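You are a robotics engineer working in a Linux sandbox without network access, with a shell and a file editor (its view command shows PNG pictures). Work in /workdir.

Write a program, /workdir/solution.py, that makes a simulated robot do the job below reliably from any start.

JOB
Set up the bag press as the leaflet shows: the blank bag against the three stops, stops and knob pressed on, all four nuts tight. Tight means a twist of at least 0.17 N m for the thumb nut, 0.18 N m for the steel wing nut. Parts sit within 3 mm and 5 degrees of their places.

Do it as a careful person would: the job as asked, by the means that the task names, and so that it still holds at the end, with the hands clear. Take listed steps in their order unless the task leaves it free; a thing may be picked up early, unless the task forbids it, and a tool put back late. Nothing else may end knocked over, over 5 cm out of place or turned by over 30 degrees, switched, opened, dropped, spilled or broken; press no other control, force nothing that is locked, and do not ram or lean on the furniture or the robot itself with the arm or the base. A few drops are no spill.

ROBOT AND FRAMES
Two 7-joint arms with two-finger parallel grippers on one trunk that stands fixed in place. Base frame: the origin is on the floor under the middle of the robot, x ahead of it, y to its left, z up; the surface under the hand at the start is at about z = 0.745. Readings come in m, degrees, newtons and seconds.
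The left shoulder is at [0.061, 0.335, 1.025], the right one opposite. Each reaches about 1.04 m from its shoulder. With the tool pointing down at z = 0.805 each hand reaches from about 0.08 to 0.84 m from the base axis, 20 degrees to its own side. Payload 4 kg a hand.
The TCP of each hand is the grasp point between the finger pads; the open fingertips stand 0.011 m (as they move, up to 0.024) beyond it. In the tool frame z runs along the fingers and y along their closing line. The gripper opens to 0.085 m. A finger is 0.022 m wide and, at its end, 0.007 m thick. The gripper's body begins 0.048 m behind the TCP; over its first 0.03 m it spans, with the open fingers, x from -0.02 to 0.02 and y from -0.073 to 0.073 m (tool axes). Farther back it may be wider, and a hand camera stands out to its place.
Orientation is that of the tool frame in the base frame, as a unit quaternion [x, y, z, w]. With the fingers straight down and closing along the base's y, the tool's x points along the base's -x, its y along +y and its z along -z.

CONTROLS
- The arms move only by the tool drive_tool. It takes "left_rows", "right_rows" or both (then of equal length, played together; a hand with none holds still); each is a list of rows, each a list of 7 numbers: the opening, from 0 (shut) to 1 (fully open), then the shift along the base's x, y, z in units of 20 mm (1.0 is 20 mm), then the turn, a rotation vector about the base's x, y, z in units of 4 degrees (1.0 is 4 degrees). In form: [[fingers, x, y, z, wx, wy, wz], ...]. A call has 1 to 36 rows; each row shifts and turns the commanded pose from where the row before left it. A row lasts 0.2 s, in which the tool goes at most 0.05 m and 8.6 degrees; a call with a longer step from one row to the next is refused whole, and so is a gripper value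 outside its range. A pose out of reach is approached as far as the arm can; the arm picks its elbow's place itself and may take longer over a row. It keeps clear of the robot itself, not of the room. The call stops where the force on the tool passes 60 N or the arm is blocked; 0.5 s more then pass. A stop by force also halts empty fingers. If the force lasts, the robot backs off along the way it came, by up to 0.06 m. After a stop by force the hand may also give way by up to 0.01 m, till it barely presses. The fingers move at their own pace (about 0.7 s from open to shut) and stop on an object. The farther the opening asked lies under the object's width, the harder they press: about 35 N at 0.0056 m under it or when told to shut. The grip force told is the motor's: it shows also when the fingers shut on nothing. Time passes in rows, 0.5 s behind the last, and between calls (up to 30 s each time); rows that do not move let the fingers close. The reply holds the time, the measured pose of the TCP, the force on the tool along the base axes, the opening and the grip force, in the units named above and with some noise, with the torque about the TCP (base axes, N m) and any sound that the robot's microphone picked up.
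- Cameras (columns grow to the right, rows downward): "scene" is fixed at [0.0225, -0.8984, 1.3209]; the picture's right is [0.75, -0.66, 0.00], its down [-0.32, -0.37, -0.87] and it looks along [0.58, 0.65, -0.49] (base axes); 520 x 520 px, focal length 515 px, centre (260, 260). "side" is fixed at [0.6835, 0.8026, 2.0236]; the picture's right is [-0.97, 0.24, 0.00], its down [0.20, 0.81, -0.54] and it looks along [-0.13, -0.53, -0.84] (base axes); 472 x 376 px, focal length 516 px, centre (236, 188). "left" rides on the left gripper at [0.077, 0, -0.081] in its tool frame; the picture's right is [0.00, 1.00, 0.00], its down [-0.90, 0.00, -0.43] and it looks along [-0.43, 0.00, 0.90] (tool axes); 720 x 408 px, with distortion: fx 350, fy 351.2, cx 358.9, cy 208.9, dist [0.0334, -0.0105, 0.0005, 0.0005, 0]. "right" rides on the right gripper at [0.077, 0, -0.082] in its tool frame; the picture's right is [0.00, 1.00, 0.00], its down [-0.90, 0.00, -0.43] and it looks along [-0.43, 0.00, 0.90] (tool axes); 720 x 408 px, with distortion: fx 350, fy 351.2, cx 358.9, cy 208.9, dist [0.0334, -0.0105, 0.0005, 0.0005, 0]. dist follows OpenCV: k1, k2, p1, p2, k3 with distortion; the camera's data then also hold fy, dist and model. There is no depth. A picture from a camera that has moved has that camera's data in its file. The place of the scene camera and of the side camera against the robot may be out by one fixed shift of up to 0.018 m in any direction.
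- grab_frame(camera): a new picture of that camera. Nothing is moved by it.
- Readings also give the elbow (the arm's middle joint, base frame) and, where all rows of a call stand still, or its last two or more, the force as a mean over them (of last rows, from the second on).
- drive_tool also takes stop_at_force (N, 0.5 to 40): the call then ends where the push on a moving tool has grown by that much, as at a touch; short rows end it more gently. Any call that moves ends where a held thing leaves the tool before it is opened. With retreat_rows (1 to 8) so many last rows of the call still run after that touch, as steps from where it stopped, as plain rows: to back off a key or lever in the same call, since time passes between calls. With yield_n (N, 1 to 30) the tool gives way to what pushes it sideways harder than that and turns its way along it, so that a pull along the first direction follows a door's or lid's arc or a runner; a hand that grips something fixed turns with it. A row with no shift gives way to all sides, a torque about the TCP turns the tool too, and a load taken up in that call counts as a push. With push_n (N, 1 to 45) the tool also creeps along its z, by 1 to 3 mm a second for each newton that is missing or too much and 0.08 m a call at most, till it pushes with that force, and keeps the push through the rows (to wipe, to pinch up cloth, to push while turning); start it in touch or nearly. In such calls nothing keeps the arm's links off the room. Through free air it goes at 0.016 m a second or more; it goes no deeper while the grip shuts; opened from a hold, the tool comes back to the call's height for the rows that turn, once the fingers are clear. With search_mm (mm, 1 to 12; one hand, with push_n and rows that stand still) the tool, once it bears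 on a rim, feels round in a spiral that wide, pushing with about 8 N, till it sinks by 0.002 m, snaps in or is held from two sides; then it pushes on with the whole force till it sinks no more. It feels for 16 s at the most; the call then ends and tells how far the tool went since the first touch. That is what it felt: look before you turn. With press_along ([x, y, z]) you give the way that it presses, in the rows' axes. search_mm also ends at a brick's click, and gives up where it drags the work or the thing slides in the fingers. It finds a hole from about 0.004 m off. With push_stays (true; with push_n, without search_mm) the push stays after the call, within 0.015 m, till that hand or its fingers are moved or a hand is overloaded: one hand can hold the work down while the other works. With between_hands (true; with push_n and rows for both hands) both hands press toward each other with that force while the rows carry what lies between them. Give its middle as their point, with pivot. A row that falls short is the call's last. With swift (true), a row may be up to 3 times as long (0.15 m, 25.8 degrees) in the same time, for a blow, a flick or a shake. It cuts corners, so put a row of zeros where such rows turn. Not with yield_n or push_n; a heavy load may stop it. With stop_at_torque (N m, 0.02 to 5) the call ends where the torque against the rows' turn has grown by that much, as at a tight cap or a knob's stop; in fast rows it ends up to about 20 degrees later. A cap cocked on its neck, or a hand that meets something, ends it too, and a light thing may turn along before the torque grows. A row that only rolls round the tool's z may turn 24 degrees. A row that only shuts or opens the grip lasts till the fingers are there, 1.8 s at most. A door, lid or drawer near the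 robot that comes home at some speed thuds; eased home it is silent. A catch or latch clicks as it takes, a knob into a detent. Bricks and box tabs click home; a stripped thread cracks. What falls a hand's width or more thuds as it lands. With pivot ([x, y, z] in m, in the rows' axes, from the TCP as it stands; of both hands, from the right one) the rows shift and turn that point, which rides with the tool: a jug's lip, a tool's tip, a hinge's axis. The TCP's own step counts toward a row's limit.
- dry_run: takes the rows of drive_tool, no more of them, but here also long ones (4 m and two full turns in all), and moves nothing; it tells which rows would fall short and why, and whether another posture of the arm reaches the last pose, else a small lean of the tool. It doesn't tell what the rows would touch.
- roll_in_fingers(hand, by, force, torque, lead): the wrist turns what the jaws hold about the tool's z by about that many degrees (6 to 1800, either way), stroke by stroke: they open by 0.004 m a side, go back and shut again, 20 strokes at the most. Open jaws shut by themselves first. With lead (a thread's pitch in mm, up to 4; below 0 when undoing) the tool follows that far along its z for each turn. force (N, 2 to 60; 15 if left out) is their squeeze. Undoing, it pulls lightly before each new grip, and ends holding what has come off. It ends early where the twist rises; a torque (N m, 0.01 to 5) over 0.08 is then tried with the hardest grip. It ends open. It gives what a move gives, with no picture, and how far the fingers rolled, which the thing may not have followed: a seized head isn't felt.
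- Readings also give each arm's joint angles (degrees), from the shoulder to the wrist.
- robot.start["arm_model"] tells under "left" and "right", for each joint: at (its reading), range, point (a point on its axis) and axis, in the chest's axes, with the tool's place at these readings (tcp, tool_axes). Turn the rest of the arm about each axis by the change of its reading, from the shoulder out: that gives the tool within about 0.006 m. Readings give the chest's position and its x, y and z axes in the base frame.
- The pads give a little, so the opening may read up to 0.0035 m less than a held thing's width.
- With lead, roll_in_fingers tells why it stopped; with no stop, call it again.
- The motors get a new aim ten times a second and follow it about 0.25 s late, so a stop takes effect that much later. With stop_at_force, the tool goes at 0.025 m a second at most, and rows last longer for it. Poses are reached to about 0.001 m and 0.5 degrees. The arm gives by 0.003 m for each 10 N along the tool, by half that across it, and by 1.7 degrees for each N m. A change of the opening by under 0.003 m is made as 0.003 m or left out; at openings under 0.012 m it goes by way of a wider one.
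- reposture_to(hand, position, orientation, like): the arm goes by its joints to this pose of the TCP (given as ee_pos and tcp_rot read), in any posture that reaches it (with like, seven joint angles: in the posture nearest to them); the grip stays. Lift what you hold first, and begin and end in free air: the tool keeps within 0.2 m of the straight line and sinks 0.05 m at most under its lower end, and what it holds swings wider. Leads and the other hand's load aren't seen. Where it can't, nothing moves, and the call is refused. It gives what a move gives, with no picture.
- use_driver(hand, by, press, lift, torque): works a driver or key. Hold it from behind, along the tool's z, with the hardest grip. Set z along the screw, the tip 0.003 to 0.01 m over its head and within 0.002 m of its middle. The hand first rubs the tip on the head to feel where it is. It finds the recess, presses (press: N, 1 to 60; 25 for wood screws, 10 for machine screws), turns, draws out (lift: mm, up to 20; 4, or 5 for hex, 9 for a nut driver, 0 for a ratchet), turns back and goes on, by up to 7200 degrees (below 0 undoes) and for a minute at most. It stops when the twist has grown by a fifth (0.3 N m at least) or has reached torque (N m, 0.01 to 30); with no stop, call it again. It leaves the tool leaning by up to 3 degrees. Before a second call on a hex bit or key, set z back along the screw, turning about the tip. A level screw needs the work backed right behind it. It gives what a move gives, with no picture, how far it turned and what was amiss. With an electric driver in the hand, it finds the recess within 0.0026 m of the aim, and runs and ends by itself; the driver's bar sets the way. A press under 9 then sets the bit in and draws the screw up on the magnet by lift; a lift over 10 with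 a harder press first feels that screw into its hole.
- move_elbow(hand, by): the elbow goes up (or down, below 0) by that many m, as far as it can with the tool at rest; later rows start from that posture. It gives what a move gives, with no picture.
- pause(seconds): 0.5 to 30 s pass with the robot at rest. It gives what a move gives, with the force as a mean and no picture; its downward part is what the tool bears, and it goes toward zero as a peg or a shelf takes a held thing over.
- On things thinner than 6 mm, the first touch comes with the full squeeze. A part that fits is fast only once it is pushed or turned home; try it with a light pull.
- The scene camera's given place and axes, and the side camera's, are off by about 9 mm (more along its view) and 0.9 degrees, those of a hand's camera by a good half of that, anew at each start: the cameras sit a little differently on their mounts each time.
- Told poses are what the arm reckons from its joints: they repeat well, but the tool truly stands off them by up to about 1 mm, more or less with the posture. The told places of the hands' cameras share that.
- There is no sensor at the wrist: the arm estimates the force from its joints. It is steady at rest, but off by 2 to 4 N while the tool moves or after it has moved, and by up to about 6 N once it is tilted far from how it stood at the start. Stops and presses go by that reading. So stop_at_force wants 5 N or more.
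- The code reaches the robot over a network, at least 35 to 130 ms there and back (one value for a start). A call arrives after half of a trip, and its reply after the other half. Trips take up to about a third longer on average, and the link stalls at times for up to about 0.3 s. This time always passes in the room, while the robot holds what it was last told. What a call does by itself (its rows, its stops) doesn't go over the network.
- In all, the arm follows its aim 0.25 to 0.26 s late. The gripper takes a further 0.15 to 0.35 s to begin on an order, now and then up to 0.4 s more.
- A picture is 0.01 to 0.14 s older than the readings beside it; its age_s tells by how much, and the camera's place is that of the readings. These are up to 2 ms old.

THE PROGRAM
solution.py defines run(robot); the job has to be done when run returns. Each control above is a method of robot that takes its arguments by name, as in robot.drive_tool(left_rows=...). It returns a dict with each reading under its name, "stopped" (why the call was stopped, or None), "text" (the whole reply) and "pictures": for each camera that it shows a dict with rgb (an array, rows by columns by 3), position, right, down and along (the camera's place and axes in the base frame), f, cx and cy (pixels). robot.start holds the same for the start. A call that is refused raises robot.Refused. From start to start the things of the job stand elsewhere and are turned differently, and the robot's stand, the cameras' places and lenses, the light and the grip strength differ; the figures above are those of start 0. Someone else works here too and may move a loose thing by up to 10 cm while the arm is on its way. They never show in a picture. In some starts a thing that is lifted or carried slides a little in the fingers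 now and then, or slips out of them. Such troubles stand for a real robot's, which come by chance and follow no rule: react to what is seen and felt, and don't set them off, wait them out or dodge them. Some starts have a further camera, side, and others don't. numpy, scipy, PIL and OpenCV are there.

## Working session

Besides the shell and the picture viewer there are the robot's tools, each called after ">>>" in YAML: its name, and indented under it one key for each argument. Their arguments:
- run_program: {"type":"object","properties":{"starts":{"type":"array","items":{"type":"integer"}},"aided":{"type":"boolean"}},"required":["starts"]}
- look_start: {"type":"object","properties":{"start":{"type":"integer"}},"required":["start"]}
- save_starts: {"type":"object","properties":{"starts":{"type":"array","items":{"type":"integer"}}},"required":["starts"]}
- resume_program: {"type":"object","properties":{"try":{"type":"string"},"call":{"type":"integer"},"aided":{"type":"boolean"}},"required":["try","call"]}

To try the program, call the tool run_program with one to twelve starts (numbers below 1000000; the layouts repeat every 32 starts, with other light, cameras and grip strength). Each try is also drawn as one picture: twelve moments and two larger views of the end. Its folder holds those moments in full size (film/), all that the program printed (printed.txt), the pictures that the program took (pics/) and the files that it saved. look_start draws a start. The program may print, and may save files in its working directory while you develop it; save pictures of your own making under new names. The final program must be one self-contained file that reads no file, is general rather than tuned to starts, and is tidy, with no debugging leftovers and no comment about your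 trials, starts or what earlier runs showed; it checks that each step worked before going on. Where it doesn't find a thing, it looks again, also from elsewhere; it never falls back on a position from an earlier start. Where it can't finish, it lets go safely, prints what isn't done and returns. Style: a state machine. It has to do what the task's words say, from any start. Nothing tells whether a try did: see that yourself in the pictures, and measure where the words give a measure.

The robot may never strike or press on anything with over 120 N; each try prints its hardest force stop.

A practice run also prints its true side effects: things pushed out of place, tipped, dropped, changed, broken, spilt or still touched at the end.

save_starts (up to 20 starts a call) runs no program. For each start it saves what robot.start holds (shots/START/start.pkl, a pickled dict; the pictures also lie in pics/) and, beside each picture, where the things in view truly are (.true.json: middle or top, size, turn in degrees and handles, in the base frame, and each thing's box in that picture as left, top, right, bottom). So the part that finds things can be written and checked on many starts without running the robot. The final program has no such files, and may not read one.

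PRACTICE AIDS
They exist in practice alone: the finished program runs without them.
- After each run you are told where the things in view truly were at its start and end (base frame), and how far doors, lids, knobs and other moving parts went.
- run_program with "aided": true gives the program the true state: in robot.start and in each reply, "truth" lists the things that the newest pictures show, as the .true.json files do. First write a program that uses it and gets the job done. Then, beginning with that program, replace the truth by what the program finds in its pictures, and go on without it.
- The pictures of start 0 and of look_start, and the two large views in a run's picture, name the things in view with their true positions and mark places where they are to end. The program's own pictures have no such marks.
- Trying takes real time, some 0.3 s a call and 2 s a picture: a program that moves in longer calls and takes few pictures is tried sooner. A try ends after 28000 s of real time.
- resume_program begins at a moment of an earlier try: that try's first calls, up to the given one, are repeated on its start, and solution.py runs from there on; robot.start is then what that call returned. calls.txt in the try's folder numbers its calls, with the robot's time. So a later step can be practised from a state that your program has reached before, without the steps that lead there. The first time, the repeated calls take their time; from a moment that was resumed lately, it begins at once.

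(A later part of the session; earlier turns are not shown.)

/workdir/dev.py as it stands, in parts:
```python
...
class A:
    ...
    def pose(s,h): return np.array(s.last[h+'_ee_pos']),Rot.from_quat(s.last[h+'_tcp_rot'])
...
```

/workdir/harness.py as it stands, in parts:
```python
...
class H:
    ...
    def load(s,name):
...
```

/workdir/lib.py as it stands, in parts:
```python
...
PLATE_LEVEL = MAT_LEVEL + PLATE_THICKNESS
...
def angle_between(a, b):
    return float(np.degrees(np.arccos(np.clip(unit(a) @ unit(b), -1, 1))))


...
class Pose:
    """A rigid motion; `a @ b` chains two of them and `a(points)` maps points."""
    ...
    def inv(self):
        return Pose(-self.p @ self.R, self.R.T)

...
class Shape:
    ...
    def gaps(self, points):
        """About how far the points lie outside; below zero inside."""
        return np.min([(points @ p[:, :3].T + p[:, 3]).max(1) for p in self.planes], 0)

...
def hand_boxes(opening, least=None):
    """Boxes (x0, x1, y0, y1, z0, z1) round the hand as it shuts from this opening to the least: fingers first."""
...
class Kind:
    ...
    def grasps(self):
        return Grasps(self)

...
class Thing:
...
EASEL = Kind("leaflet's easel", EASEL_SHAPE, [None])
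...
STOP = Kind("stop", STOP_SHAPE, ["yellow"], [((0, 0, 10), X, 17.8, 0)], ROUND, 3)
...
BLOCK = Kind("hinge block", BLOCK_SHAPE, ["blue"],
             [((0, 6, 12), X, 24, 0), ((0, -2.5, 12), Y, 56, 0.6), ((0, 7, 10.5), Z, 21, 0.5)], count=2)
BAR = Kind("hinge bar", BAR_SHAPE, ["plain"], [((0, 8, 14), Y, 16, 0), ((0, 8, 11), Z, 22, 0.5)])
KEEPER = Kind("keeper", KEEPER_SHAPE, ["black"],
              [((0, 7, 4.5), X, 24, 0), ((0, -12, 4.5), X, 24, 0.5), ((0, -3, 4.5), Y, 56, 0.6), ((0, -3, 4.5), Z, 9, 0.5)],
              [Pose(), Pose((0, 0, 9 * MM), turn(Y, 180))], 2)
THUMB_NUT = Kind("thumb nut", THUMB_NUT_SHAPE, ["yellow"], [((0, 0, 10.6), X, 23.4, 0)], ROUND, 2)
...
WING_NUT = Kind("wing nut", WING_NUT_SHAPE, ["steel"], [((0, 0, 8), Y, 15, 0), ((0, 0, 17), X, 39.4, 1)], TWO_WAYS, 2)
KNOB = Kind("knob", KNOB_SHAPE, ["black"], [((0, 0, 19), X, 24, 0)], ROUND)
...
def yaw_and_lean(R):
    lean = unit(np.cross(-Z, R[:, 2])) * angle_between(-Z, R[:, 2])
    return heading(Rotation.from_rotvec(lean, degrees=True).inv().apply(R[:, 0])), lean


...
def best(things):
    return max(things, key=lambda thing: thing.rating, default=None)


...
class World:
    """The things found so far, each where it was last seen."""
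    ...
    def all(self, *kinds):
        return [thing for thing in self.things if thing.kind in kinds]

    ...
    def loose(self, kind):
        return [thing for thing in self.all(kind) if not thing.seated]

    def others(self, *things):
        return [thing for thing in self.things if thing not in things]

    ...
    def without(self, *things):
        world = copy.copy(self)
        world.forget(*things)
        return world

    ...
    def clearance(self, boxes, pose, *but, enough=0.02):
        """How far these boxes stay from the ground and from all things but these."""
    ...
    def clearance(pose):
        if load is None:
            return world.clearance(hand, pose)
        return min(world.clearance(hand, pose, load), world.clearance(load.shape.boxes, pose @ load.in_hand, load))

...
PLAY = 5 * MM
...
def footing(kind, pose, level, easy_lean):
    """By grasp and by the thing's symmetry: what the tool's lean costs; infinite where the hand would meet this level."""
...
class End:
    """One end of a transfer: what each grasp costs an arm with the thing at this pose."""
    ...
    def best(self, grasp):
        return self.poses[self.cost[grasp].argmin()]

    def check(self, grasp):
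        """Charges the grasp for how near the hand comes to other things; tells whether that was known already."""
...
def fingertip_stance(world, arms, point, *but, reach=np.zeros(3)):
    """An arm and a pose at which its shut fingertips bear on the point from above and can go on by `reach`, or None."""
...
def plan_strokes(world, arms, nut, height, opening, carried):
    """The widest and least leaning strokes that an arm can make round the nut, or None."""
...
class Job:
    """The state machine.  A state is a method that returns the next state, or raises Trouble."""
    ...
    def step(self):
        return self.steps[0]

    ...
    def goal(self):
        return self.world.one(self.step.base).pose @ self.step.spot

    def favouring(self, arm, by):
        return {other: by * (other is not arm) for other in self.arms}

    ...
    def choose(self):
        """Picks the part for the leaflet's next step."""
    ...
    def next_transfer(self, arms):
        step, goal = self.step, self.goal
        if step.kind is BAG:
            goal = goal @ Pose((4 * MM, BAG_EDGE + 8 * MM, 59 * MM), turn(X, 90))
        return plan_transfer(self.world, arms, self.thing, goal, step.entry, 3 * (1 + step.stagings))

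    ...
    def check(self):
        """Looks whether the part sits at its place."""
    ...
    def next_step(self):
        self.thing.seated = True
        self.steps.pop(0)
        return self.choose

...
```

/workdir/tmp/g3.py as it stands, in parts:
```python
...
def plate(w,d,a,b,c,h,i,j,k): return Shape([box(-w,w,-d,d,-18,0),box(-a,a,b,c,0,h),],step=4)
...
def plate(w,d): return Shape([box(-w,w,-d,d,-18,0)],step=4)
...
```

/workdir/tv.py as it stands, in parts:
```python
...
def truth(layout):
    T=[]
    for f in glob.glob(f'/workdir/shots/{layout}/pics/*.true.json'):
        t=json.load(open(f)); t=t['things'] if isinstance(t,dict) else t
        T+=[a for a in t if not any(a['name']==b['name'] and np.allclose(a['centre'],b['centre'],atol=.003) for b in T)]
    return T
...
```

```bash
        arm.move(pose.raised(-0.006), pace=0.002, stop_at_force=7)
        log("touch", (arm.pose.p - pose.p) / MM, arm.force, arm.reply["stopped"])  #DEV
        for _ in range(2):
            arm.move(Pose(np.r_[pose.p[:2], arm.pose.p[2] - 0.015], pose.R), pace=0.003)
            log("pressed", (arm.pose.p - pose.p) / MM, arm.force, arm.reply["stopped"], arm.reply["text"][-150:])  #DEV
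        arm.move(pose.raised(0.004))
        arm.move(pose.raised(-0.006), pace=0.002, stop_at_force=7)
        log("touch", (arm.pose.p - pose.p) / MM, arm.force, arm.reply["stopped"])  #DEV
        left = arm.pose.p[2] - pose.p[2]
        arm.move(pose.raised(0.03))
        if abs(left) > 2 * MM:
            raise Trouble("it is not home")
        thing.pose = Pose(np.r_[thing.pose.p[:2], self.goal.p[2]], self.goal.R)
        return self.check

    def begin_strokes(self, height, opening, carried):
        """Strokes round the nut as it will sit in the end, and how far above that it is now."""
        nut = self.thing
        rise = np.clip(nut.pose.p[2] - self.goal.p[2], 0, self.step.perch)
        nut.pose = placed(*nut.pose.p[:2], self.goal.p[2], nut.pose.yaw)
        strokes = plan_strokes(self.world, self.favouring(self.arm, 1), nut, height, opening, carried)
        if not strokes:
            raise Trouble("no hand can turn it")
        log("strokes", strokes.arm.side, strokes.lean, strokes.first, strokes.last, rise / MM)  #DEV
        self.use(strokes.arm)
        return strokes, rise

    def twist(self, strokes, yaw, rise, steps):
        """Turns on in small steps from this yaw; the torques met."""
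        torques = []
        for step in range(steps):
            self.arm.move(strokes.at(yaw - 3 * (step + 1), rise))
            torques.append(self.arm.torque[2])
        return np.array(torques)

    def screw_thumb_nut(self):
        """Turns the nut with the hardest grip, stroke by stroke, till the fingers slip on it."""
        strokes, rise = self.begin_strokes(6.5 * MM, 0.034, True)
        arm, first, last = self.arm, strokes.first, strokes.last + 18
        self.go(strokes.at(first, rise + 0.03), 0.034)
        if not arm.move(strokes.at(first, rise), pace=0.005, stop_at_force=12):
            raise Trouble("the fingers met something on their way down")
        while rise > -5 * THREAD_PITCH:
            arm.set_opening(0.015)
            if abs(arm.opening - 0.023) > 3 * MM:
                raise Trouble("the fingers did not shut on it")
            strokes.sweep(first, last, max(rise, 0))
            torques = self.twist(strokes, last, max(rise, 0), 6 if rise < 2 * THREAD_PITCH else 1)
            log("stroke", rise / MM, (arm.pose.p - arm.aim.p) / MM, arm.force, torques)  #DEV
            arm.set_opening(0.034)
            if len(torques) > 1 and torques.mean() > 0.16:
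                arm.move(arm.aim.raised(0.04), pace=0.015)
                return self.check
            rise -= (first - last) / 360 * THREAD_PITCH
            strokes.sweep(last - 3 * len(torques), first, max(rise, 0))
        raise Trouble("it does not get tight")

    def screw_wing_nut(self):
        """Drives the wings round between the nearly shut fingers, half a turn a time, till the twist rises."""
        strokes, rise = self.begin_strokes(10 * MM, 0.047, False)
        arm, wings, last = self.arm, self.thing.pose.yaw, strokes.last + 15

        def entry():
            return strokes.first - (strokes.first - wings) % 180

        yaw = entry()
        self.go(strokes.at(yaw, rise + 0.035), 0.03)
        if not arm.move(strokes.at(yaw, rise), pace=0.005, stop_at_force=12):
            raise Trouble("the fingers met something on their way down")
        while rise > -5 * THREAD_PITCH:
            arm.set_opening(0.02)
            if arm.opening > 0.026:
                raise Trouble("the wings lie across the fingers")
            through = strokes.sweep(yaw, last, max(rise, 0), stop_at_torque=0.4)
            log("stroke", rise / MM, yaw, arm.yaw, (arm.pose.p - arm.aim.p) / MM, arm.force, arm.torque, arm.reply["stopped"])  #DEV
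            rise -= max(yaw - arm.yaw - 35, 0) / 360 * THREAD_PITCH
            wings, yaw = arm.yaw + 35, arm.yaw
            if not through:
                torques = self.twist(strokes, yaw, max(rise, 0), 3)
                log("twist", torques, arm.opening)  #DEV
                if torques.max() > 0.3:
                    arm.move(strokes.at(wings - 10, max(rise, 0)))
                    arm.move(arm.aim.raised(0.04), pace=0.015)
                    self.thing.pose = placed(*self.thing.pose.p, wings)
                    return self.check
            arm.set_opening(0.047)
            strokes.sweep(arm.yaw, entry(), max(rise, 0))
            yaw = entry()
        raise Trouble("it does not get tight")

    def align_bag(self):
        """Slides the bag against the three stops under a fingertip."""
        bag = self.thing
        for _ in range(6):
            views = self.look_at(self.goal.p, 0.3, 0, bag)
            goal = self.sight_base(views)
            starts = [bag.pose.shifted(shift) for shift in lathe([(0, 0), (0.01, 0)], sides=4)[3:]]
            seen = best(self.world.without(bag).sight(views, BAG, start, (8, 8, 0.05, 0.02, 0.02, 4)) for start in starts)
            bag.pose, off = seen.pose, goal.inv @ seen.pose
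            log("bag", off.p / MM, off.yaw, seen.rating)  #DEV
            show("bag", views[0], (bag.shape, bag.pose))  #DEV
            if seen.rating < DOUBTFUL:
                raise Trouble("it does not lie flat on the plate")
            if np.linalg.norm(off.p[:2]) < 1.2 * MM and abs(off.yaw) < 0.5:
                return self.next_step
            reach = (goal.p - bag.pose.p) * (1, 1, 0)
            reach += MM * unit(reach)
            stance = fingertip_stance(self.world, self.favouring(self.arm, 1), bag.pose((0, -0.02, MM)), bag, reach=reach)
            if not stance:
                raise Trouble("no hand can slide it")
            arm, pose = stance
            self.use(arm)
            self.go(pose.raised(0.015), 0)
            arm.move(pose.raised(-0.005), pace=0.002, stop_at_force=6)
            log("touch", (arm.pose.p - pose.p) / MM, arm.force)  #DEV
            arm.move(arm.aim.raised(-2 * MM))
            arm.move(arm.aim.shifted(reach), pace=0.002)
            log("dragged", reach / MM, arm.force)  #DEV
            arm.move(arm.aim.raised(0.03))
            bag.pose = goal
        raise Trouble("it does not come to lie against the stops")

    # ------------------------------------------------------------ states: checking, recovering, ending

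    def check(self):
        """Looks whether the part sits at its place."""
        thing = self.thing
        views = self.look_at(thing.place, 0.15 + thing.shape.radius, None, thing)
        goal, views = self.sight_base(views), self.world.dress(views, thing)
        seen = sighting(views, thing.kind, fit(views, thing.shape, thing.pose, (3, 3, 3, 2, 2, 8)))
        apart = seen.place - goal(thing.shape.centre)
        log("check", apart / MM, rotation_vector(seen.pose.R @ goal.R.T), seen.rating, edge_score(views, thing.shape, seen.pose))  #DEV
        show("check", views[0], (thing.shape, seen.pose))  #DEV
        if seen.rating < DOUBTFUL or np.linalg.norm(apart[:2]) > 3 * MM or abs(apart[2]) > 4 * MM:
            raise Trouble("it does not sit at its place")
        thing.pose = Pose(np.r_[seen.pose.p[:2], self.goal.p[2]], turn(Z, seen.pose.yaw) if thing.kind in (BAR, SCREEN, WING_NUT) else self.goal.R)
        return self.next_step

    def next_step(self):
        self.thing.seated = True
        self.steps.pop(0)
        return self.choose

    def recover(self):
        """Frees the hand, setting down what it holds, so that the step can begin anew."""
        arm, thing = self.arm, self.thing
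        if not self.world.all(PINS):
            return self.survey if self.world.plate else self.find_plate
        if thing:
            thing.troubles += 1
        arm.take_pose_as_aim()
        if self.holding:
            arm.move(arm.aim.raised(0.05), pace=0.015)
            self.check_hold()
            self.target = plan_putting_aside(self.world, arm, thing)
            if self.target:
                return self.set_down
            return self.give_up
        if self.world.clearance(hand_boxes(arm.opening), arm.pose) < 0.01:
            arm.set_opening(min(arm.opening + 2 * PLAY, FULL_OPENING))
            arm.move(arm.aim.raised(0.04), pace=0.015)
        return self.choose

    def give_up(self):
        """Lets go of what is held where it touches down, and tells what is not done."""
        print("Not done:", ", ".join(step.kind.name for step in self.steps))
        if self.holding:
            self.arm.move(self.arm.aim.raised(MAT_LEVEL - self.arm.aim.p[2]), pace=0.005, stop_at_force=8)
            self.release()
        if self.arm:
            self.park()

    def finish(self):
        self.park()
        print("The bag press is set up.")


def run(robot):
    job = Job(robot)
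    job.run(job.find_plate)
E
python3 - <<'E'
def sub(f,a,b):
    s=open(f).read(); assert s.count(a)==1,(f,a,s.count(a)); open(f,'w').write(s.replace(a,b))
sub('/workdir/src/f_world.py','''    def missing(self, kind):''','''    def without(self, *things):
        world = copy.copy(self)
        world.forget(*things)
        return world

    def missing(self, kind):''')
sub('/workdir/src/d_calib.py','''def mount_by_pads(''','''def colour_cast(colours):
    """The tint of pixels that are mostly grey in truth."""
    return np.median((colours + 6) / (colours + 6).mean(1, keepdims=True), 0)


def mount_by_pads(''')
E
cat > build.py <<'E'
"""build.py            -> lib.py and final solution.py (no #DEV lines)
   build.py dev [extra.py] -> solution.py with logging and checkpoints"""
import glob,sys
s=''.join(open(f).read() for f in sorted(glob.glob('/workdir/src/*.py')))
clean=''.join(l for l in s.splitlines(True) if not l.rstrip().endswith('#DEV'))
open('/workdir/lib.py','w').write(clean)
if len(sys.argv)>1:
    s+='\n\n'+open('/workdir/exp/devwrap.py').read()
    for f in sys.argv[2:]: s+='\n\n'+open(f).read()
    open('/workdir/solution.py','w').write(s)
else: open('/workdir/solution.py','w').write(clean)
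E
cat > exp/devwrap.py <<'E'
import pickle,os,sys,json,time,io,traceback
_log=open('log.txt','w'); _S={'n':0,'t':0.0,'pic':0}
def _f(x):
    if isinstance(x,np.ndarray): return '['+' '.join(_f(float(v)) for v in x.ravel())+']'
    if isinstance(x,(float,np.floating)): return f'{x:.1f}' if abs(x)>=2 else f'{x:.3f}'.rstrip('0').rstrip('.') or '0'
    if isinstance(x,(tuple,list)): return '('+' '.join(_f(v) for v in x)+')'
    return str(x).replace('\n',' / ').replace('; the commanded pose is now the measured one','').replace('it sank and bears again, or is held from two sides','sank')
def log(*a): _log.write('   '+' '.join(_f(x) for x in a)+'\n'); _log.flush()
def log_world(w):
    for t in w.things: log('  ',t.kind.name,w.plate.pose.inv(t.place)/MM,t.pose.yaw,t.pose.tilt,t.rating)
    log('plate',w.plate.pose.p,w.plate.pose.yaw,'hunches',[(r,k[0].tone,w.plate.pose.inv(p)[:2]/MM) for r,k,p in w.hunches])
def log_transfer(t):
    a,b=t.start@t.grasp,t.goal@t.grasp
    log('transfer',t.arm.side,'final' if t.final else 'STAGE',t.cost,'w',t.width/MM,'pick',a.p,*yaw_and_lean(a.R),'put',b.p,*yaw_and_lean(b.R))
def show(tag,view,*pairs):
    uv=view.project(pairs[0][1](pairs[0][0].corners)); lo=np.maximum(uv.min(0)-40,0).astype(int); hi=np.minimum(uv.max(0)+40,view.size).astype(int)
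    if (hi<=lo+2).any(): lo,hi=np.zeros(2,int),view.size
    s=400/max(hi-lo); im=cv2.resize(np.ascontiguousarray(view.rgb[lo[1]:hi[1],lo[0]:hi[0],::-1]),None,fx=s,fy=s,interpolation=cv2.INTER_CUBIC)
    for sh,po in pairs:
        for p in shown_edges(view,sh,po)[2]: cv2.circle(im,tuple(np.round(((p-lo+0.5)*s-0.5)*8).astype(int)),8,(255,0,255),-1,cv2.LINE_AA,3)
    _S['pic']+=1; cv2.imwrite(f"v{_S['pic']:03d}_{tag}.jpg",im); log('pic',_S['pic'])if 0 else None
def snap(tag,arm):
    for cam in ('scene',arm.side):
        _S['pic']+=1; cv2.imwrite(f"v{_S['pic']:03d}_{tag}_{cam}.jpg",arm.robot.grab_frame(camera=cam)['pictures'][cam]['rgb'][:,:,::-1])
class _Counting:
    def __init__(s,r): s._r=r; s.start=r.start; s.Refused=r.Refused
    def __getattr__(s,name):
        def call(**kw):
            try: reply=getattr(s._r,name)(**kw)
            except s.Refused as e: log('REFUSED',name,str(e)[:300]); raise
            _S['n']+=1; _S['t']=reply.get('t',_S['t']); text=reply.get('text') or ''
            if name in('move_elbow','reposture_to'): log(name,kw.get('by'))
            if 'heard' in text: log('HEARD',text[text.index('heard'):].split('\n')[0])
            if reply.get('stopped') and not ({'stop_at_force','push_n','stop_at_torque'}&set(kw) and 'limit' not in reply['stopped'] and 'left' not in reply['stopped'][30:]): log('STOPPED',reply['stopped'][:250])
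            return reply
        return call
_KINDS={k.name:k for k in list(globals().values()) if isinstance(k,Kind)}
_CLS={c.__name__:c for c in (Pose,Thing,World,Arm,Step,Transfer)}
def _pack(o,memo):
    if isinstance(o,Kind): return ('@kind',o.name)
    if isinstance(o,(Shape,_Counting)): return None
    if type(o).__name__ in _CLS:
        if id(o) not in memo: memo[id(o)]={'@cls':type(o).__name__}; memo[id(o)].update({k:_pack(v,memo) for k,v in vars(o).items() if k!='reply'})
        return memo[id(o)]
    if isinstance(o,(list,tuple)): return type(o)(_pack(v,memo) for v in o)
    return o
def _unpack(o,memo):
    if isinstance(o,tuple) and o and isinstance(o[0],str) and o[0]=='@kind': return _KINDS[o[1]]
    if isinstance(o,dict) and '@cls' in o:
        if id(o) not in memo:
            x=memo[id(o)]=object.__new__(_CLS[o['@cls']]); vars(x).update({k:_unpack(v,memo) for k,v in o.items() if k!='@cls'})
            if isinstance(x,Thing): x.shape=x.kind.shape
        return memo[id(o)]
    if isinstance(o,(list,tuple)): return type(o)(_unpack(v,memo) for v in o)
    return o
def _wrap(name,f):
    def state(self):
        if name in('choose','fasten','carry','seat','check','align_bag'):
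            memo={}; pickle.dump((name,{k:_pack(v,memo) for k,v in vars(self).items()}),open(f"ck_{_S['n']:04d}.pkl",'wb'))
        _log.write(f"{name} {self.steps[0].kind.name if self.steps else ''} #{_S['n']} t{_S['t']:.0f} v{_S['pic']+1} {self.arm.side if self.arm else ''}\n"); _log.flush()
        if name=='choose' and len(self.steps)<=CONF.get('until',-1): return None
        try: return f(self)
        except Trouble as e:
            log('TROUBLE',e); _S['troubles']=_S.get('troubles',0)+1
            if _S['troubles']>=CONF.get('troubles',99): return None
            raise
    return state
for _n in 'find_plate survey choose follow_hunch search inspect plan grasp carry set_down seat lay_bag fasten press screw_thumb_nut screw_wing_nut align_bag check recover give_up finish'.split():
    setattr(Job,_n,_wrap(_n,getattr(Job,_n)))
CONF=json.load(open('/workdir/tmp/conf.json')); HOOK=None
def run(robot):
    r=_Counting(robot); t0=time.time()
    if robot.start['t']>1:
        found=[]
        for ck in CONF['resume']:
            name,d=pickle.load(open(ck,'rb'))
            found.append((sum(np.linalg.norm(a['pose']['p']-np.array(robot.start[a['side']+'_ee_pos'])) for a in d['arms']) if 'left_ee_pos' in robot.start else 0,ck,name,d))
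        _,ck,name,d=min(found,key=lambda f:f[0]); memo={}
        job=object.__new__(Job); vars(job).update({k:_unpack(v,memo) for k,v in d.items()}); job.robot=r; _S['n']=int(ck[-8:-4]); log('resumed',ck)
        for a in job.arms: a.robot=r; a.reply=robot.start
        if 'left_ee_pos' not in robot.start:
            rep=r.pause(seconds=.5)
            for a in job.arms: a.read(rep)
        fresh=leaflet_steps(); fresh=fresh[len(fresh)-len(job.steps):]
        job.steps=fresh if not CONF.get('keep_steps') else job.steps
        first=getattr(job,CONF.get('state') or name)
    else: job=Job(r); first=job.find_plate
    try:
        if HOOK: first=HOOK(job) or first
        if first!='end': job.run(first)
    except Exception: log(traceback.format_exc()); raise
    finally: print('left',len(job.steps),'t',round(_S['t']),'real',round(time.time()-t0),'calls',_S['n'])
E
echo '{"until":9,"troubles":4}' > tmp/conf.json; python3 build.py dev && ./py - <<'E' 2>&1 | tail -3
import lib
E
```

```text
(no output)
```

```bash
cd /workdir && cat > tmp/p1.py <<'E'
import pickle,sys,time
from lib import *
import lib
K={k.name:k for k in vars(lib).values() if isinstance(k,Kind)}
class Rb: pass
def world(n):
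    W=pickle.load(open(f'/workdir/tmp/world_{n}.pkl','rb')); ts=[Thing(K[k],Pose(p,R),r) for k,p,R,r in W]
    w=World(); w.plate,w.mat=ts[:2]; w.things=ts[2:]; return w
def job(n):
    rb=Rb(); rb.start=pickle.load(open('/workdir/shots/0/start.pkl','rb')); j=Job(rb); j.world=world(n); return j
if __name__=='__main__':
  for n in sys.argv[1:]:
    j=job(n); w=j.world; out=[]; T=0
    while j.steps:
        s=j.step
        if not w.loose(s.kind): w.things.append(Thing(s.kind,j.goal)); j.thing=w.things[-1]; out.append('(none)')
        else:
            j.choose(); w.hunches=[]
            for k in range(4):
                t=time.time(); tr=j.next_transfer(j.favouring(j.arm,.3)); T=max(T,time.time()-t)
                if not tr: out.append(f'NO:{s.kind.name}'); break
                j.arm=tr.arm; a,b=tr.start@tr.grasp,tr.goal@tr.grasp
                out.append(f"{s.kind.name[-6:].strip()}:{tr.arm.side[0]}{'' if tr.final else '*'}{tr.cost:.1f}/{angle_between(a.R[:,2],-Z):.0f}/{angle_between(b.R[:,2],-Z):.0f}")
                j.thing.pose=tr.goal; s.stagings+=1
                if tr.final: break
        j.thing.pose=j.goal
        if s.kind in(STOP,KNOB):
            st=fingertip_stance(w,j.favouring(j.arm,1),np.r_[j.goal.p[:2],j.goal(j.thing.shape.corners)[:,2].max()],j.thing); out.append('p'+(f'{st[0].side[0]}{angle_between(st[1].R[:,2],-Z):.0f}' if st else 'NO'))
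        if s.kind in(THUMB_NUT,WING_NUT):
            st=plan_strokes(w,j.favouring(j.arm,1),j.thing,*((.0065,.034,True) if s.kind is THUMB_NUT else (.01,.047,False))); out.append('s'+(f'{st.arm.side[0]}{st.lean},{st.first-st.last:.0f}' if st else 'NO'))
        j.next_step()
    print(n,np.round(w.plate.pose.p[:2],3),f'{T:.0f}s',' '.join(out),flush=True)
E
(./py tmp/p1.py 64 68 74 > tmp/o1.txt 2>&1 & ./py tmp/p1.py 79 85 87 94 > tmp/o2.txt 2>&1; wait; cat tmp/o1.txt tmp/o2.txt)
```

```text
64 [ 0.597 -0.03 ] 3s stop:l1.0/2/0 pl0 stop:r0.9/1/0 pr0 stop:r0.6/0/0 pr0 rest:r0.3/0/0 (none) block:r*0.2/1/0 block:l0.8/5/5 block:r*4.6/30/30 block:r0.5/0/0 NO:hinge bar keeper:r*3.3/10/10 keeper:l1.8/5/5 keeper:r1.7/4/5 mb nut:l1.2/10/10 sl0,140 mb nut:r0.5/1/0 sr0,320 bag:l0.9/1/0 screen:l0.5/0/0 jaw:r4.8/20/5 jaw:r1.5/12/0 ng nut:r1.8/10/10 sr4,320 NO:wing nut sr0,320 knob:r0.0/2/0 pr0 ueegee:r*6.7/39/50 ueegee:l8.2/71/20
68 [ 0.447 -0.081] 3s stop:l0.5/1/0 pl0 stop:l1.2/6/5 pl0 stop:l*3.0/12/0 stop:l*6.6/40/50 stop:l0.2/0/0 pl0 rest:r0.8/0/0 (none) block:r0.5/5/5 block:r0.3/0/0 ge bar:l0.3/0/0 keeper:r2.1/5/5 keeper:r1.4/1/0 mb nut:r0.4/5/5 sr0,140 mb nut:r0.6/5/5 sr0,320 bag:l0.3/1/0 screen:l0.3/0/0 jaw:r2.0/3/10 jaw:r1.7/3/10 ng nut:r*3.3/5/5 ng nut:l*8.8/30/60 ng nut:r0.9/0/0 sr0,320 ng nut:r*8.0/36/55 ng nut:l0.9/0/0 sl0,320 knob:r0.8/5/10 pr0 ueegee:r0.0/1/0
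74 [0.545 0.02 ] 1s stop:l0.7/1/0 pl0 stop:l0.4/4/5 pl0 stop:r0.5/1/0 pr0 rest:r0.2/0/0 rest:r0.2/0/0 block:r2.5/15/15 block:r0.8/5/5 ge bar:l0.6/0/0 NO:keeper keeper:r2.2/3/5 mb nut:l0.5/0/0 sl0,140 mb nut:r0.5/2/0 sr0,320 bag:l0.3/3/0 screen:l0.2/0/0 jaw:r4.5/19/5 jaw:r1.9/8/5 ng nut:r1.2/5/5 sr4,320 ng nut:r*7.7/30/60 ng nut:r0.6/0/0 sr0,320 knob:r0.0/1/0 pr0 ueegee:r0.0/1/0
79 [ 0.645 -0.028] 2s stop:l1.2/5/5 pl0 stop:r0.6/1/0 pr0 stop:r0.5/2/0 pr0 rest:r0.4/0/0 rest:r0.2/1/0 block:r*0.2/0/0 block:l1.8/10/10 block:r3.7/16/15 (none) keeper:r*2.5/0/0 keeper:l3.1/10/10 (none) mb nut:l1.9/10/10 sl-22,80 mb nut:r1.4/12/10 sr-10,140 bag:l3.0/11/8 screen:l0.1/0/0 jaw:r*0.8/2/2 jaw:l3.6/23/10 jaw:r3.2/18/5 ng nut:r3.1/13/15 sr12,320 ng nut:r*8.7/27/65 ng nut:r1.2/10/10 sr4,320 knob:r0.0/3/0 pr0 ueegee:r5.2/25/25
85 [ 0.496 -0.13 ] 1s stop:r0.9/4/5 pr0 stop:r0.7/4/5 pr0 stop:r0.6/7/5 pr0 rest:r0.1/2/0 rest:r0.0/1/0 block:r0.3/1/0 block:r0.3/1/0 ge bar:l1.6/5/5 keeper:r2.6/5/5 keeper:r2.0/2/0 mb nut:r0.4/5/5 sr0,140 mb nut:r0.2/2/0 sr0,320 bag:l0.3/2/0 screen:l0.2/0/0 jaw:r1.7/8/5 jaw:r1.4/8/5 ng nut:r0.6/1/0 sr0,320 ng nut:r0.6/1/0 sr0,320 knob:r0.4/3/5 pr0 ueegee:r0.0/1/0
87 [ 0.646 -0.13 ] 4s stop:r0.5/1/0 pr0 stop:r0.3/0/0 pr0 stop:r0.4/1/0 pr0 rest:r0.4/6/5 rest:r3.7/20/20 block:r2.7/14/15 NO:hinge block NO:hinge bar keeper:r*2.1/5/5 keeper:r4.2/15/15 keeper:r3.8/1/0 mb nut:r1.9/14/15 sr-16,80 mb nut:r0.4/2/5 sr0,320 bag:l3.7/12/9 screen:l0.4/5/5 jaw:r3.3/19/5 jaw:r1.8/18/5 ng nut:r*7.9/35/55 ng nut:r1.2/10/10 sr8,320 ng nut:r*8.6/34/60 ng nut:r0.8/5/5 sr0,320 knob:r0.0/3/0 pr0 ueegee:r2.9/15/15
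94 [ 0.447 -0.08 ] 1s stop:l1.0/4/5 pl0 stop:l1.2/10/10 pl0 stop:l1.2/9/10 pl0 rest:r0.4/0/0 rest:r0.7/16/5 block:r0.8/1/0 block:r0.9/0/0 NO:hinge bar keeper:r2.1/0/0 keeper:r1.3/1/0 mb nut:r0.4/5/5 sr0,140 mb nut:r0.5/6/5 sr0,320 bag:l0.3/4/0 screen:l0.2/0/0 jaw:r2.0/3/10 jaw:r1.7/3/10 ng nut:r*8.2/26/65 ng nut:r0.6/0/0 sr0,320 ng nut:r*7.8/35/55 ng nut:l0.9/0/0 sl0,320 knob:r0.4/0/0 pr0 ueegee:r0.0/0/0
```

```bash
cd /workdir && cat > tmp/p2.py <<'E'
from p1 import *
def diag(n,kind,idx=0):
    j=job(n); w=j.world
    while j.step.kind is not kind or idx:
        if j.step.kind is kind: idx-=1
        if not w.loose(j.step.kind): w.things.append(Thing(j.step.kind,j.goal))
        j.choose(); j.thing.pose=j.goal; j.next_step()
    j.choose(); t=j.thing; print(n,kind.name,np.round(t.pose.p,4),round(t.pose.yaw),round(t.pose.tilt,1),'plate',np.round(w.plate.pose.inv(t.place)*1e3), 'grasps',len(kind.grasps.p))
    low=t.pose(t.shape.corners)[:,2].min(); print(' lowest',low)
    for a in j.arms:
        for tag,pose,f in (('start',t.pose,footing(kind,t.pose,low,30)),('goal',j.goal,footing(kind,j.goal,PLATE_LEVEL,15))):
            e=End(w,a,t,pose,f); n1=np.isfinite(e.cost.min(1)).sum()
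            for g in np.flatnonzero(np.isfinite(e.cost.min(1))):
                while np.isfinite(e.cost[g].min()) and not e.check(g): pass
            print(' ',a.side,tag,np.isfinite(f.min(1)).sum(),n1,np.isfinite(e.cost.min(1)).sum(),round(e.cost.min(),1))
    print('  near',[(o.kind.name,round(o.shape.gaps(o.pose.inv(t.pose(t.shape.points))).min()*1e3)) for o in w.others(t) if o.shape.gaps(o.pose.inv(t.pose(t.shape.points))).min()<.05])
for a in [(64,BAR),(94,BAR),(87,BAR),(74,KEEPER),(87,BLOCK,1),(64,WING_NUT,1)]: diag(*a)
E
cd tmp && ../py p2.py
```

```text
64 hinge bar [0.6893 0.2816 0.7518] -90 0.1 plate [-312.   91.    2.] grasps 518
 lowest 0.7516092112644452
  left start 158 158 0 inf
  left goal 134 52 52 1.4
  right start 158 0 0 inf
  right goal 134 72 72 0.5
  near [("bag's stand", 38), ('bag', 47), ('screen', 36)]
94 hinge bar [0.5404 0.2313 0.7537] -90 0.2 plate [-311.   91.    4.] grasps 518
 lowest 0.7535424900322518
  left start 158 158 0 inf
  left goal 134 102 102 0.0
  right start 158 64 0 inf
  right goal 134 134 134 0.0
  near [("bag's stand", 41), ('bag', 50), ('screen', 10)]
87 hinge bar [0.7405 0.1818 0.7533] -90 0.2 plate [-312.   92.    3.] grasps 518
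 lowest 0.7530150355704568
  left start 158 94 0 inf
  left goal 134 0 0 inf
  right start 158 0 0 inf
  right goal 134 52 52 1.2
  near [("bag's stand", 41), ('bag', 50), ('screen', 30)]
74 keeper [ 0.6735 -0.1552  0.7534] 95 0.5 plate [174. 131. -14.] grasps 2348
 lowest 0.7531086697794196
  left start 144 20 0 inf
  left goal 900 720 116 0.0
  right start 144 124 0 inf
  right goal 900 280 24 2.2
  near [("plate's pins", 40), ("leaflet's easel", 17), ('hinge bar', 33), ('hinge block', 30)]
87 hinge block [ 0.8977 -0.4295  0.7535] 127 0.4 plate [298. 254.  -8.] grasps 1754
 lowest 0.7533303519356261
  left start 292 0 0 inf
  left goal 224 0 0 inf
  right start 292 43 0 inf
  right goal 224 112 112 0.3
  near [("leaflet's easel", 23), ('squeegee', 21)]
64 wing nut [ 0.5635 -0.5042  0.7599] -39 121.7 plate [482. -40. -18.] grasps 1440
 lowest 0.7462018068523479
  left start 48 0 0 inf
  left goal 300 160 104 1.6
  right start 48 48 0 inf
  right goal 300 300 224 0.1
  near []
```

```bash
cd /workdir/tmp && cat > p3.py <<'E'
from p1 import *
j=job(74); w=j.world
while j.step.kind is not KEEPER:
    j.choose(); j.thing.pose=j.goal; j.next_step()
j.choose(); t=j.thing; a=j.arms[1]
f=footing(KEEPER,t.pose,.7531,30); e=End(w,a,t,t.pose,f); G=KEEPER.grasps
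for g in np.argsort(e.cost.min(1)+G.cost)[:40:4]:
    tool=e.best(g)@G[g]; b=hand_boxes(G.width[g]+2*PLAY,G.width[g])
    res=[(o.kind.name,round(1e3*w.without(*w.others(o)).clearance(b,tool,t),1)) for o in w.others(t)]
    print(G.width[g],np.round(w.plate.pose.inv(tool.p)*1e3),np.round(yaw_and_lean(tool.R)[0]),round(1e3*w.clearance(b[:6],tool,t),1),round(1e3*w.clearance(b[6:],tool,t),1),sorted(res,key=lambda r:r[1])[:2])
print([(o.kind.name,np.round(w.plate.pose.inv(o.pose.p)*1e3)) for o in w.all(EASEL)])
E
../py p3.py; cd ..; ./py - <<'E'
from tv import *
for n in range(32):
    T=truth(n); g=lambda s:[t for t in T if s in t['name']][0]
    try:
        bag,bar,scr=g('paper bag'),g('hinge bar'),g('printing screen')
        print(n,np.round((np.array(bar['centre'])-bag['centre'])[:2]*1e3),bar['yaw'],end=' | ')
    except IndexError: print(n,'-',end=' | ')
E
```

```text
0.024 [175. 121.   7.] 5.0 -10.3 -2.0 [("plate's pins", np.float64(-10.3)), ("leaflet's easel", np.float64(-10.3))]
0.024 [175. 123.   7.] 5.0 -11.2 -3.8 [("plate's pins", np.float64(-11.2)), ("leaflet's easel", np.float64(-11.2))]
0.024 [174. 138.   7.] 5.0 -11.2 -3.1 [("plate's pins", np.float64(-11.2)), ("leaflet's easel", np.float64(-11.2))]
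0.024 [175. 119.  10.] 5.0 -8.6 -1.0 [("plate's pins", np.float64(-8.6)), ("leaflet's easel", np.float64(-8.6))]
0.024 [175. 124.  10.] 5.0 -8.7 -1.3 [("plate's pins", np.float64(-8.7)), ("leaflet's easel", np.float64(-8.7))]
0.024 [176. 117.  10.] 5.0 -9.5 -0.1 [("plate's pins", np.float64(-9.5)), ("leaflet's easel", np.float64(-9.5))]
0.024 [176. 115.   9.] 5.0 -10.5 0.0 [("plate's pins", np.float64(-10.5)), ("leaflet's easel", np.float64(-10.5))]
0.024 [174. 140.  10.] 5.0 -7.9 0.4 [("plate's pins", np.float64(-7.9)), ("leaflet's easel", np.float64(-7.9))]
0.024 [173. 142.  10.] 5.0 -8.8 -11.7 [("leaflet's easel", np.float64(-11.7)), ("plate's pins", np.float64(-8.8))]
0.024 [174. 136.   9.] 5.0 -9.6 -0.0 [("plate's pins", np.float64(-9.6)), ("leaflet's easel", np.float64(-9.6))]
[("leaflet's easel", array([ 39., 184., -16.]))]
0 [-66.  -8.] -90.0 | 1 [-66.  -8.] -90.0 | 2 [-66.  -8.] -90.0 | 3 [-66.  -8.] -90.0 | 4 [100.  14.] 78.0 | 5 [-66.  -8.] -90.0 | 6 [-66.  -8.] -90.0 | 7 [-66.  -8.] -90.0 | 8 [-66.  -8.] -90.0 | 9 [-66.  -8.] -90.0 | 10 [-164. -116.] -176.0 | 11 [-66.  -8.] -90.0 | 12 [-66.  -8.] -90.0 | 13 [-66.  -8.] -90.0 | 14 [-66.  -8.] -90.0 | 15 [76. 46.] 96.0 | 16 [-66.  -8.] -90.0 | 17 [-66.  -8.] -90.0 | 18 [-66.  -8.] -90.0 | 19 [-66.  -8.] -90.0 | 20 [-66.  -8.] -90.0 | 21 [-81.  88.] 90.0 | 22 [-66.  -8.] -90.0 | 23 [-66.  -8.] -90.0 | 24 [-66.  -8.] -90.0 | 25 [-68.  45.] -98.0 | 26 [-66.  -8.] -90.0 | 27 [-66.  -8.] -90.0 | 28 [-66.  -8.] -90.0 | 29 [-66.  -8.] -90.0 | 30 [-66.  -8.] -90.0 | 31 [-59. -16.] -86.0 | 
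```

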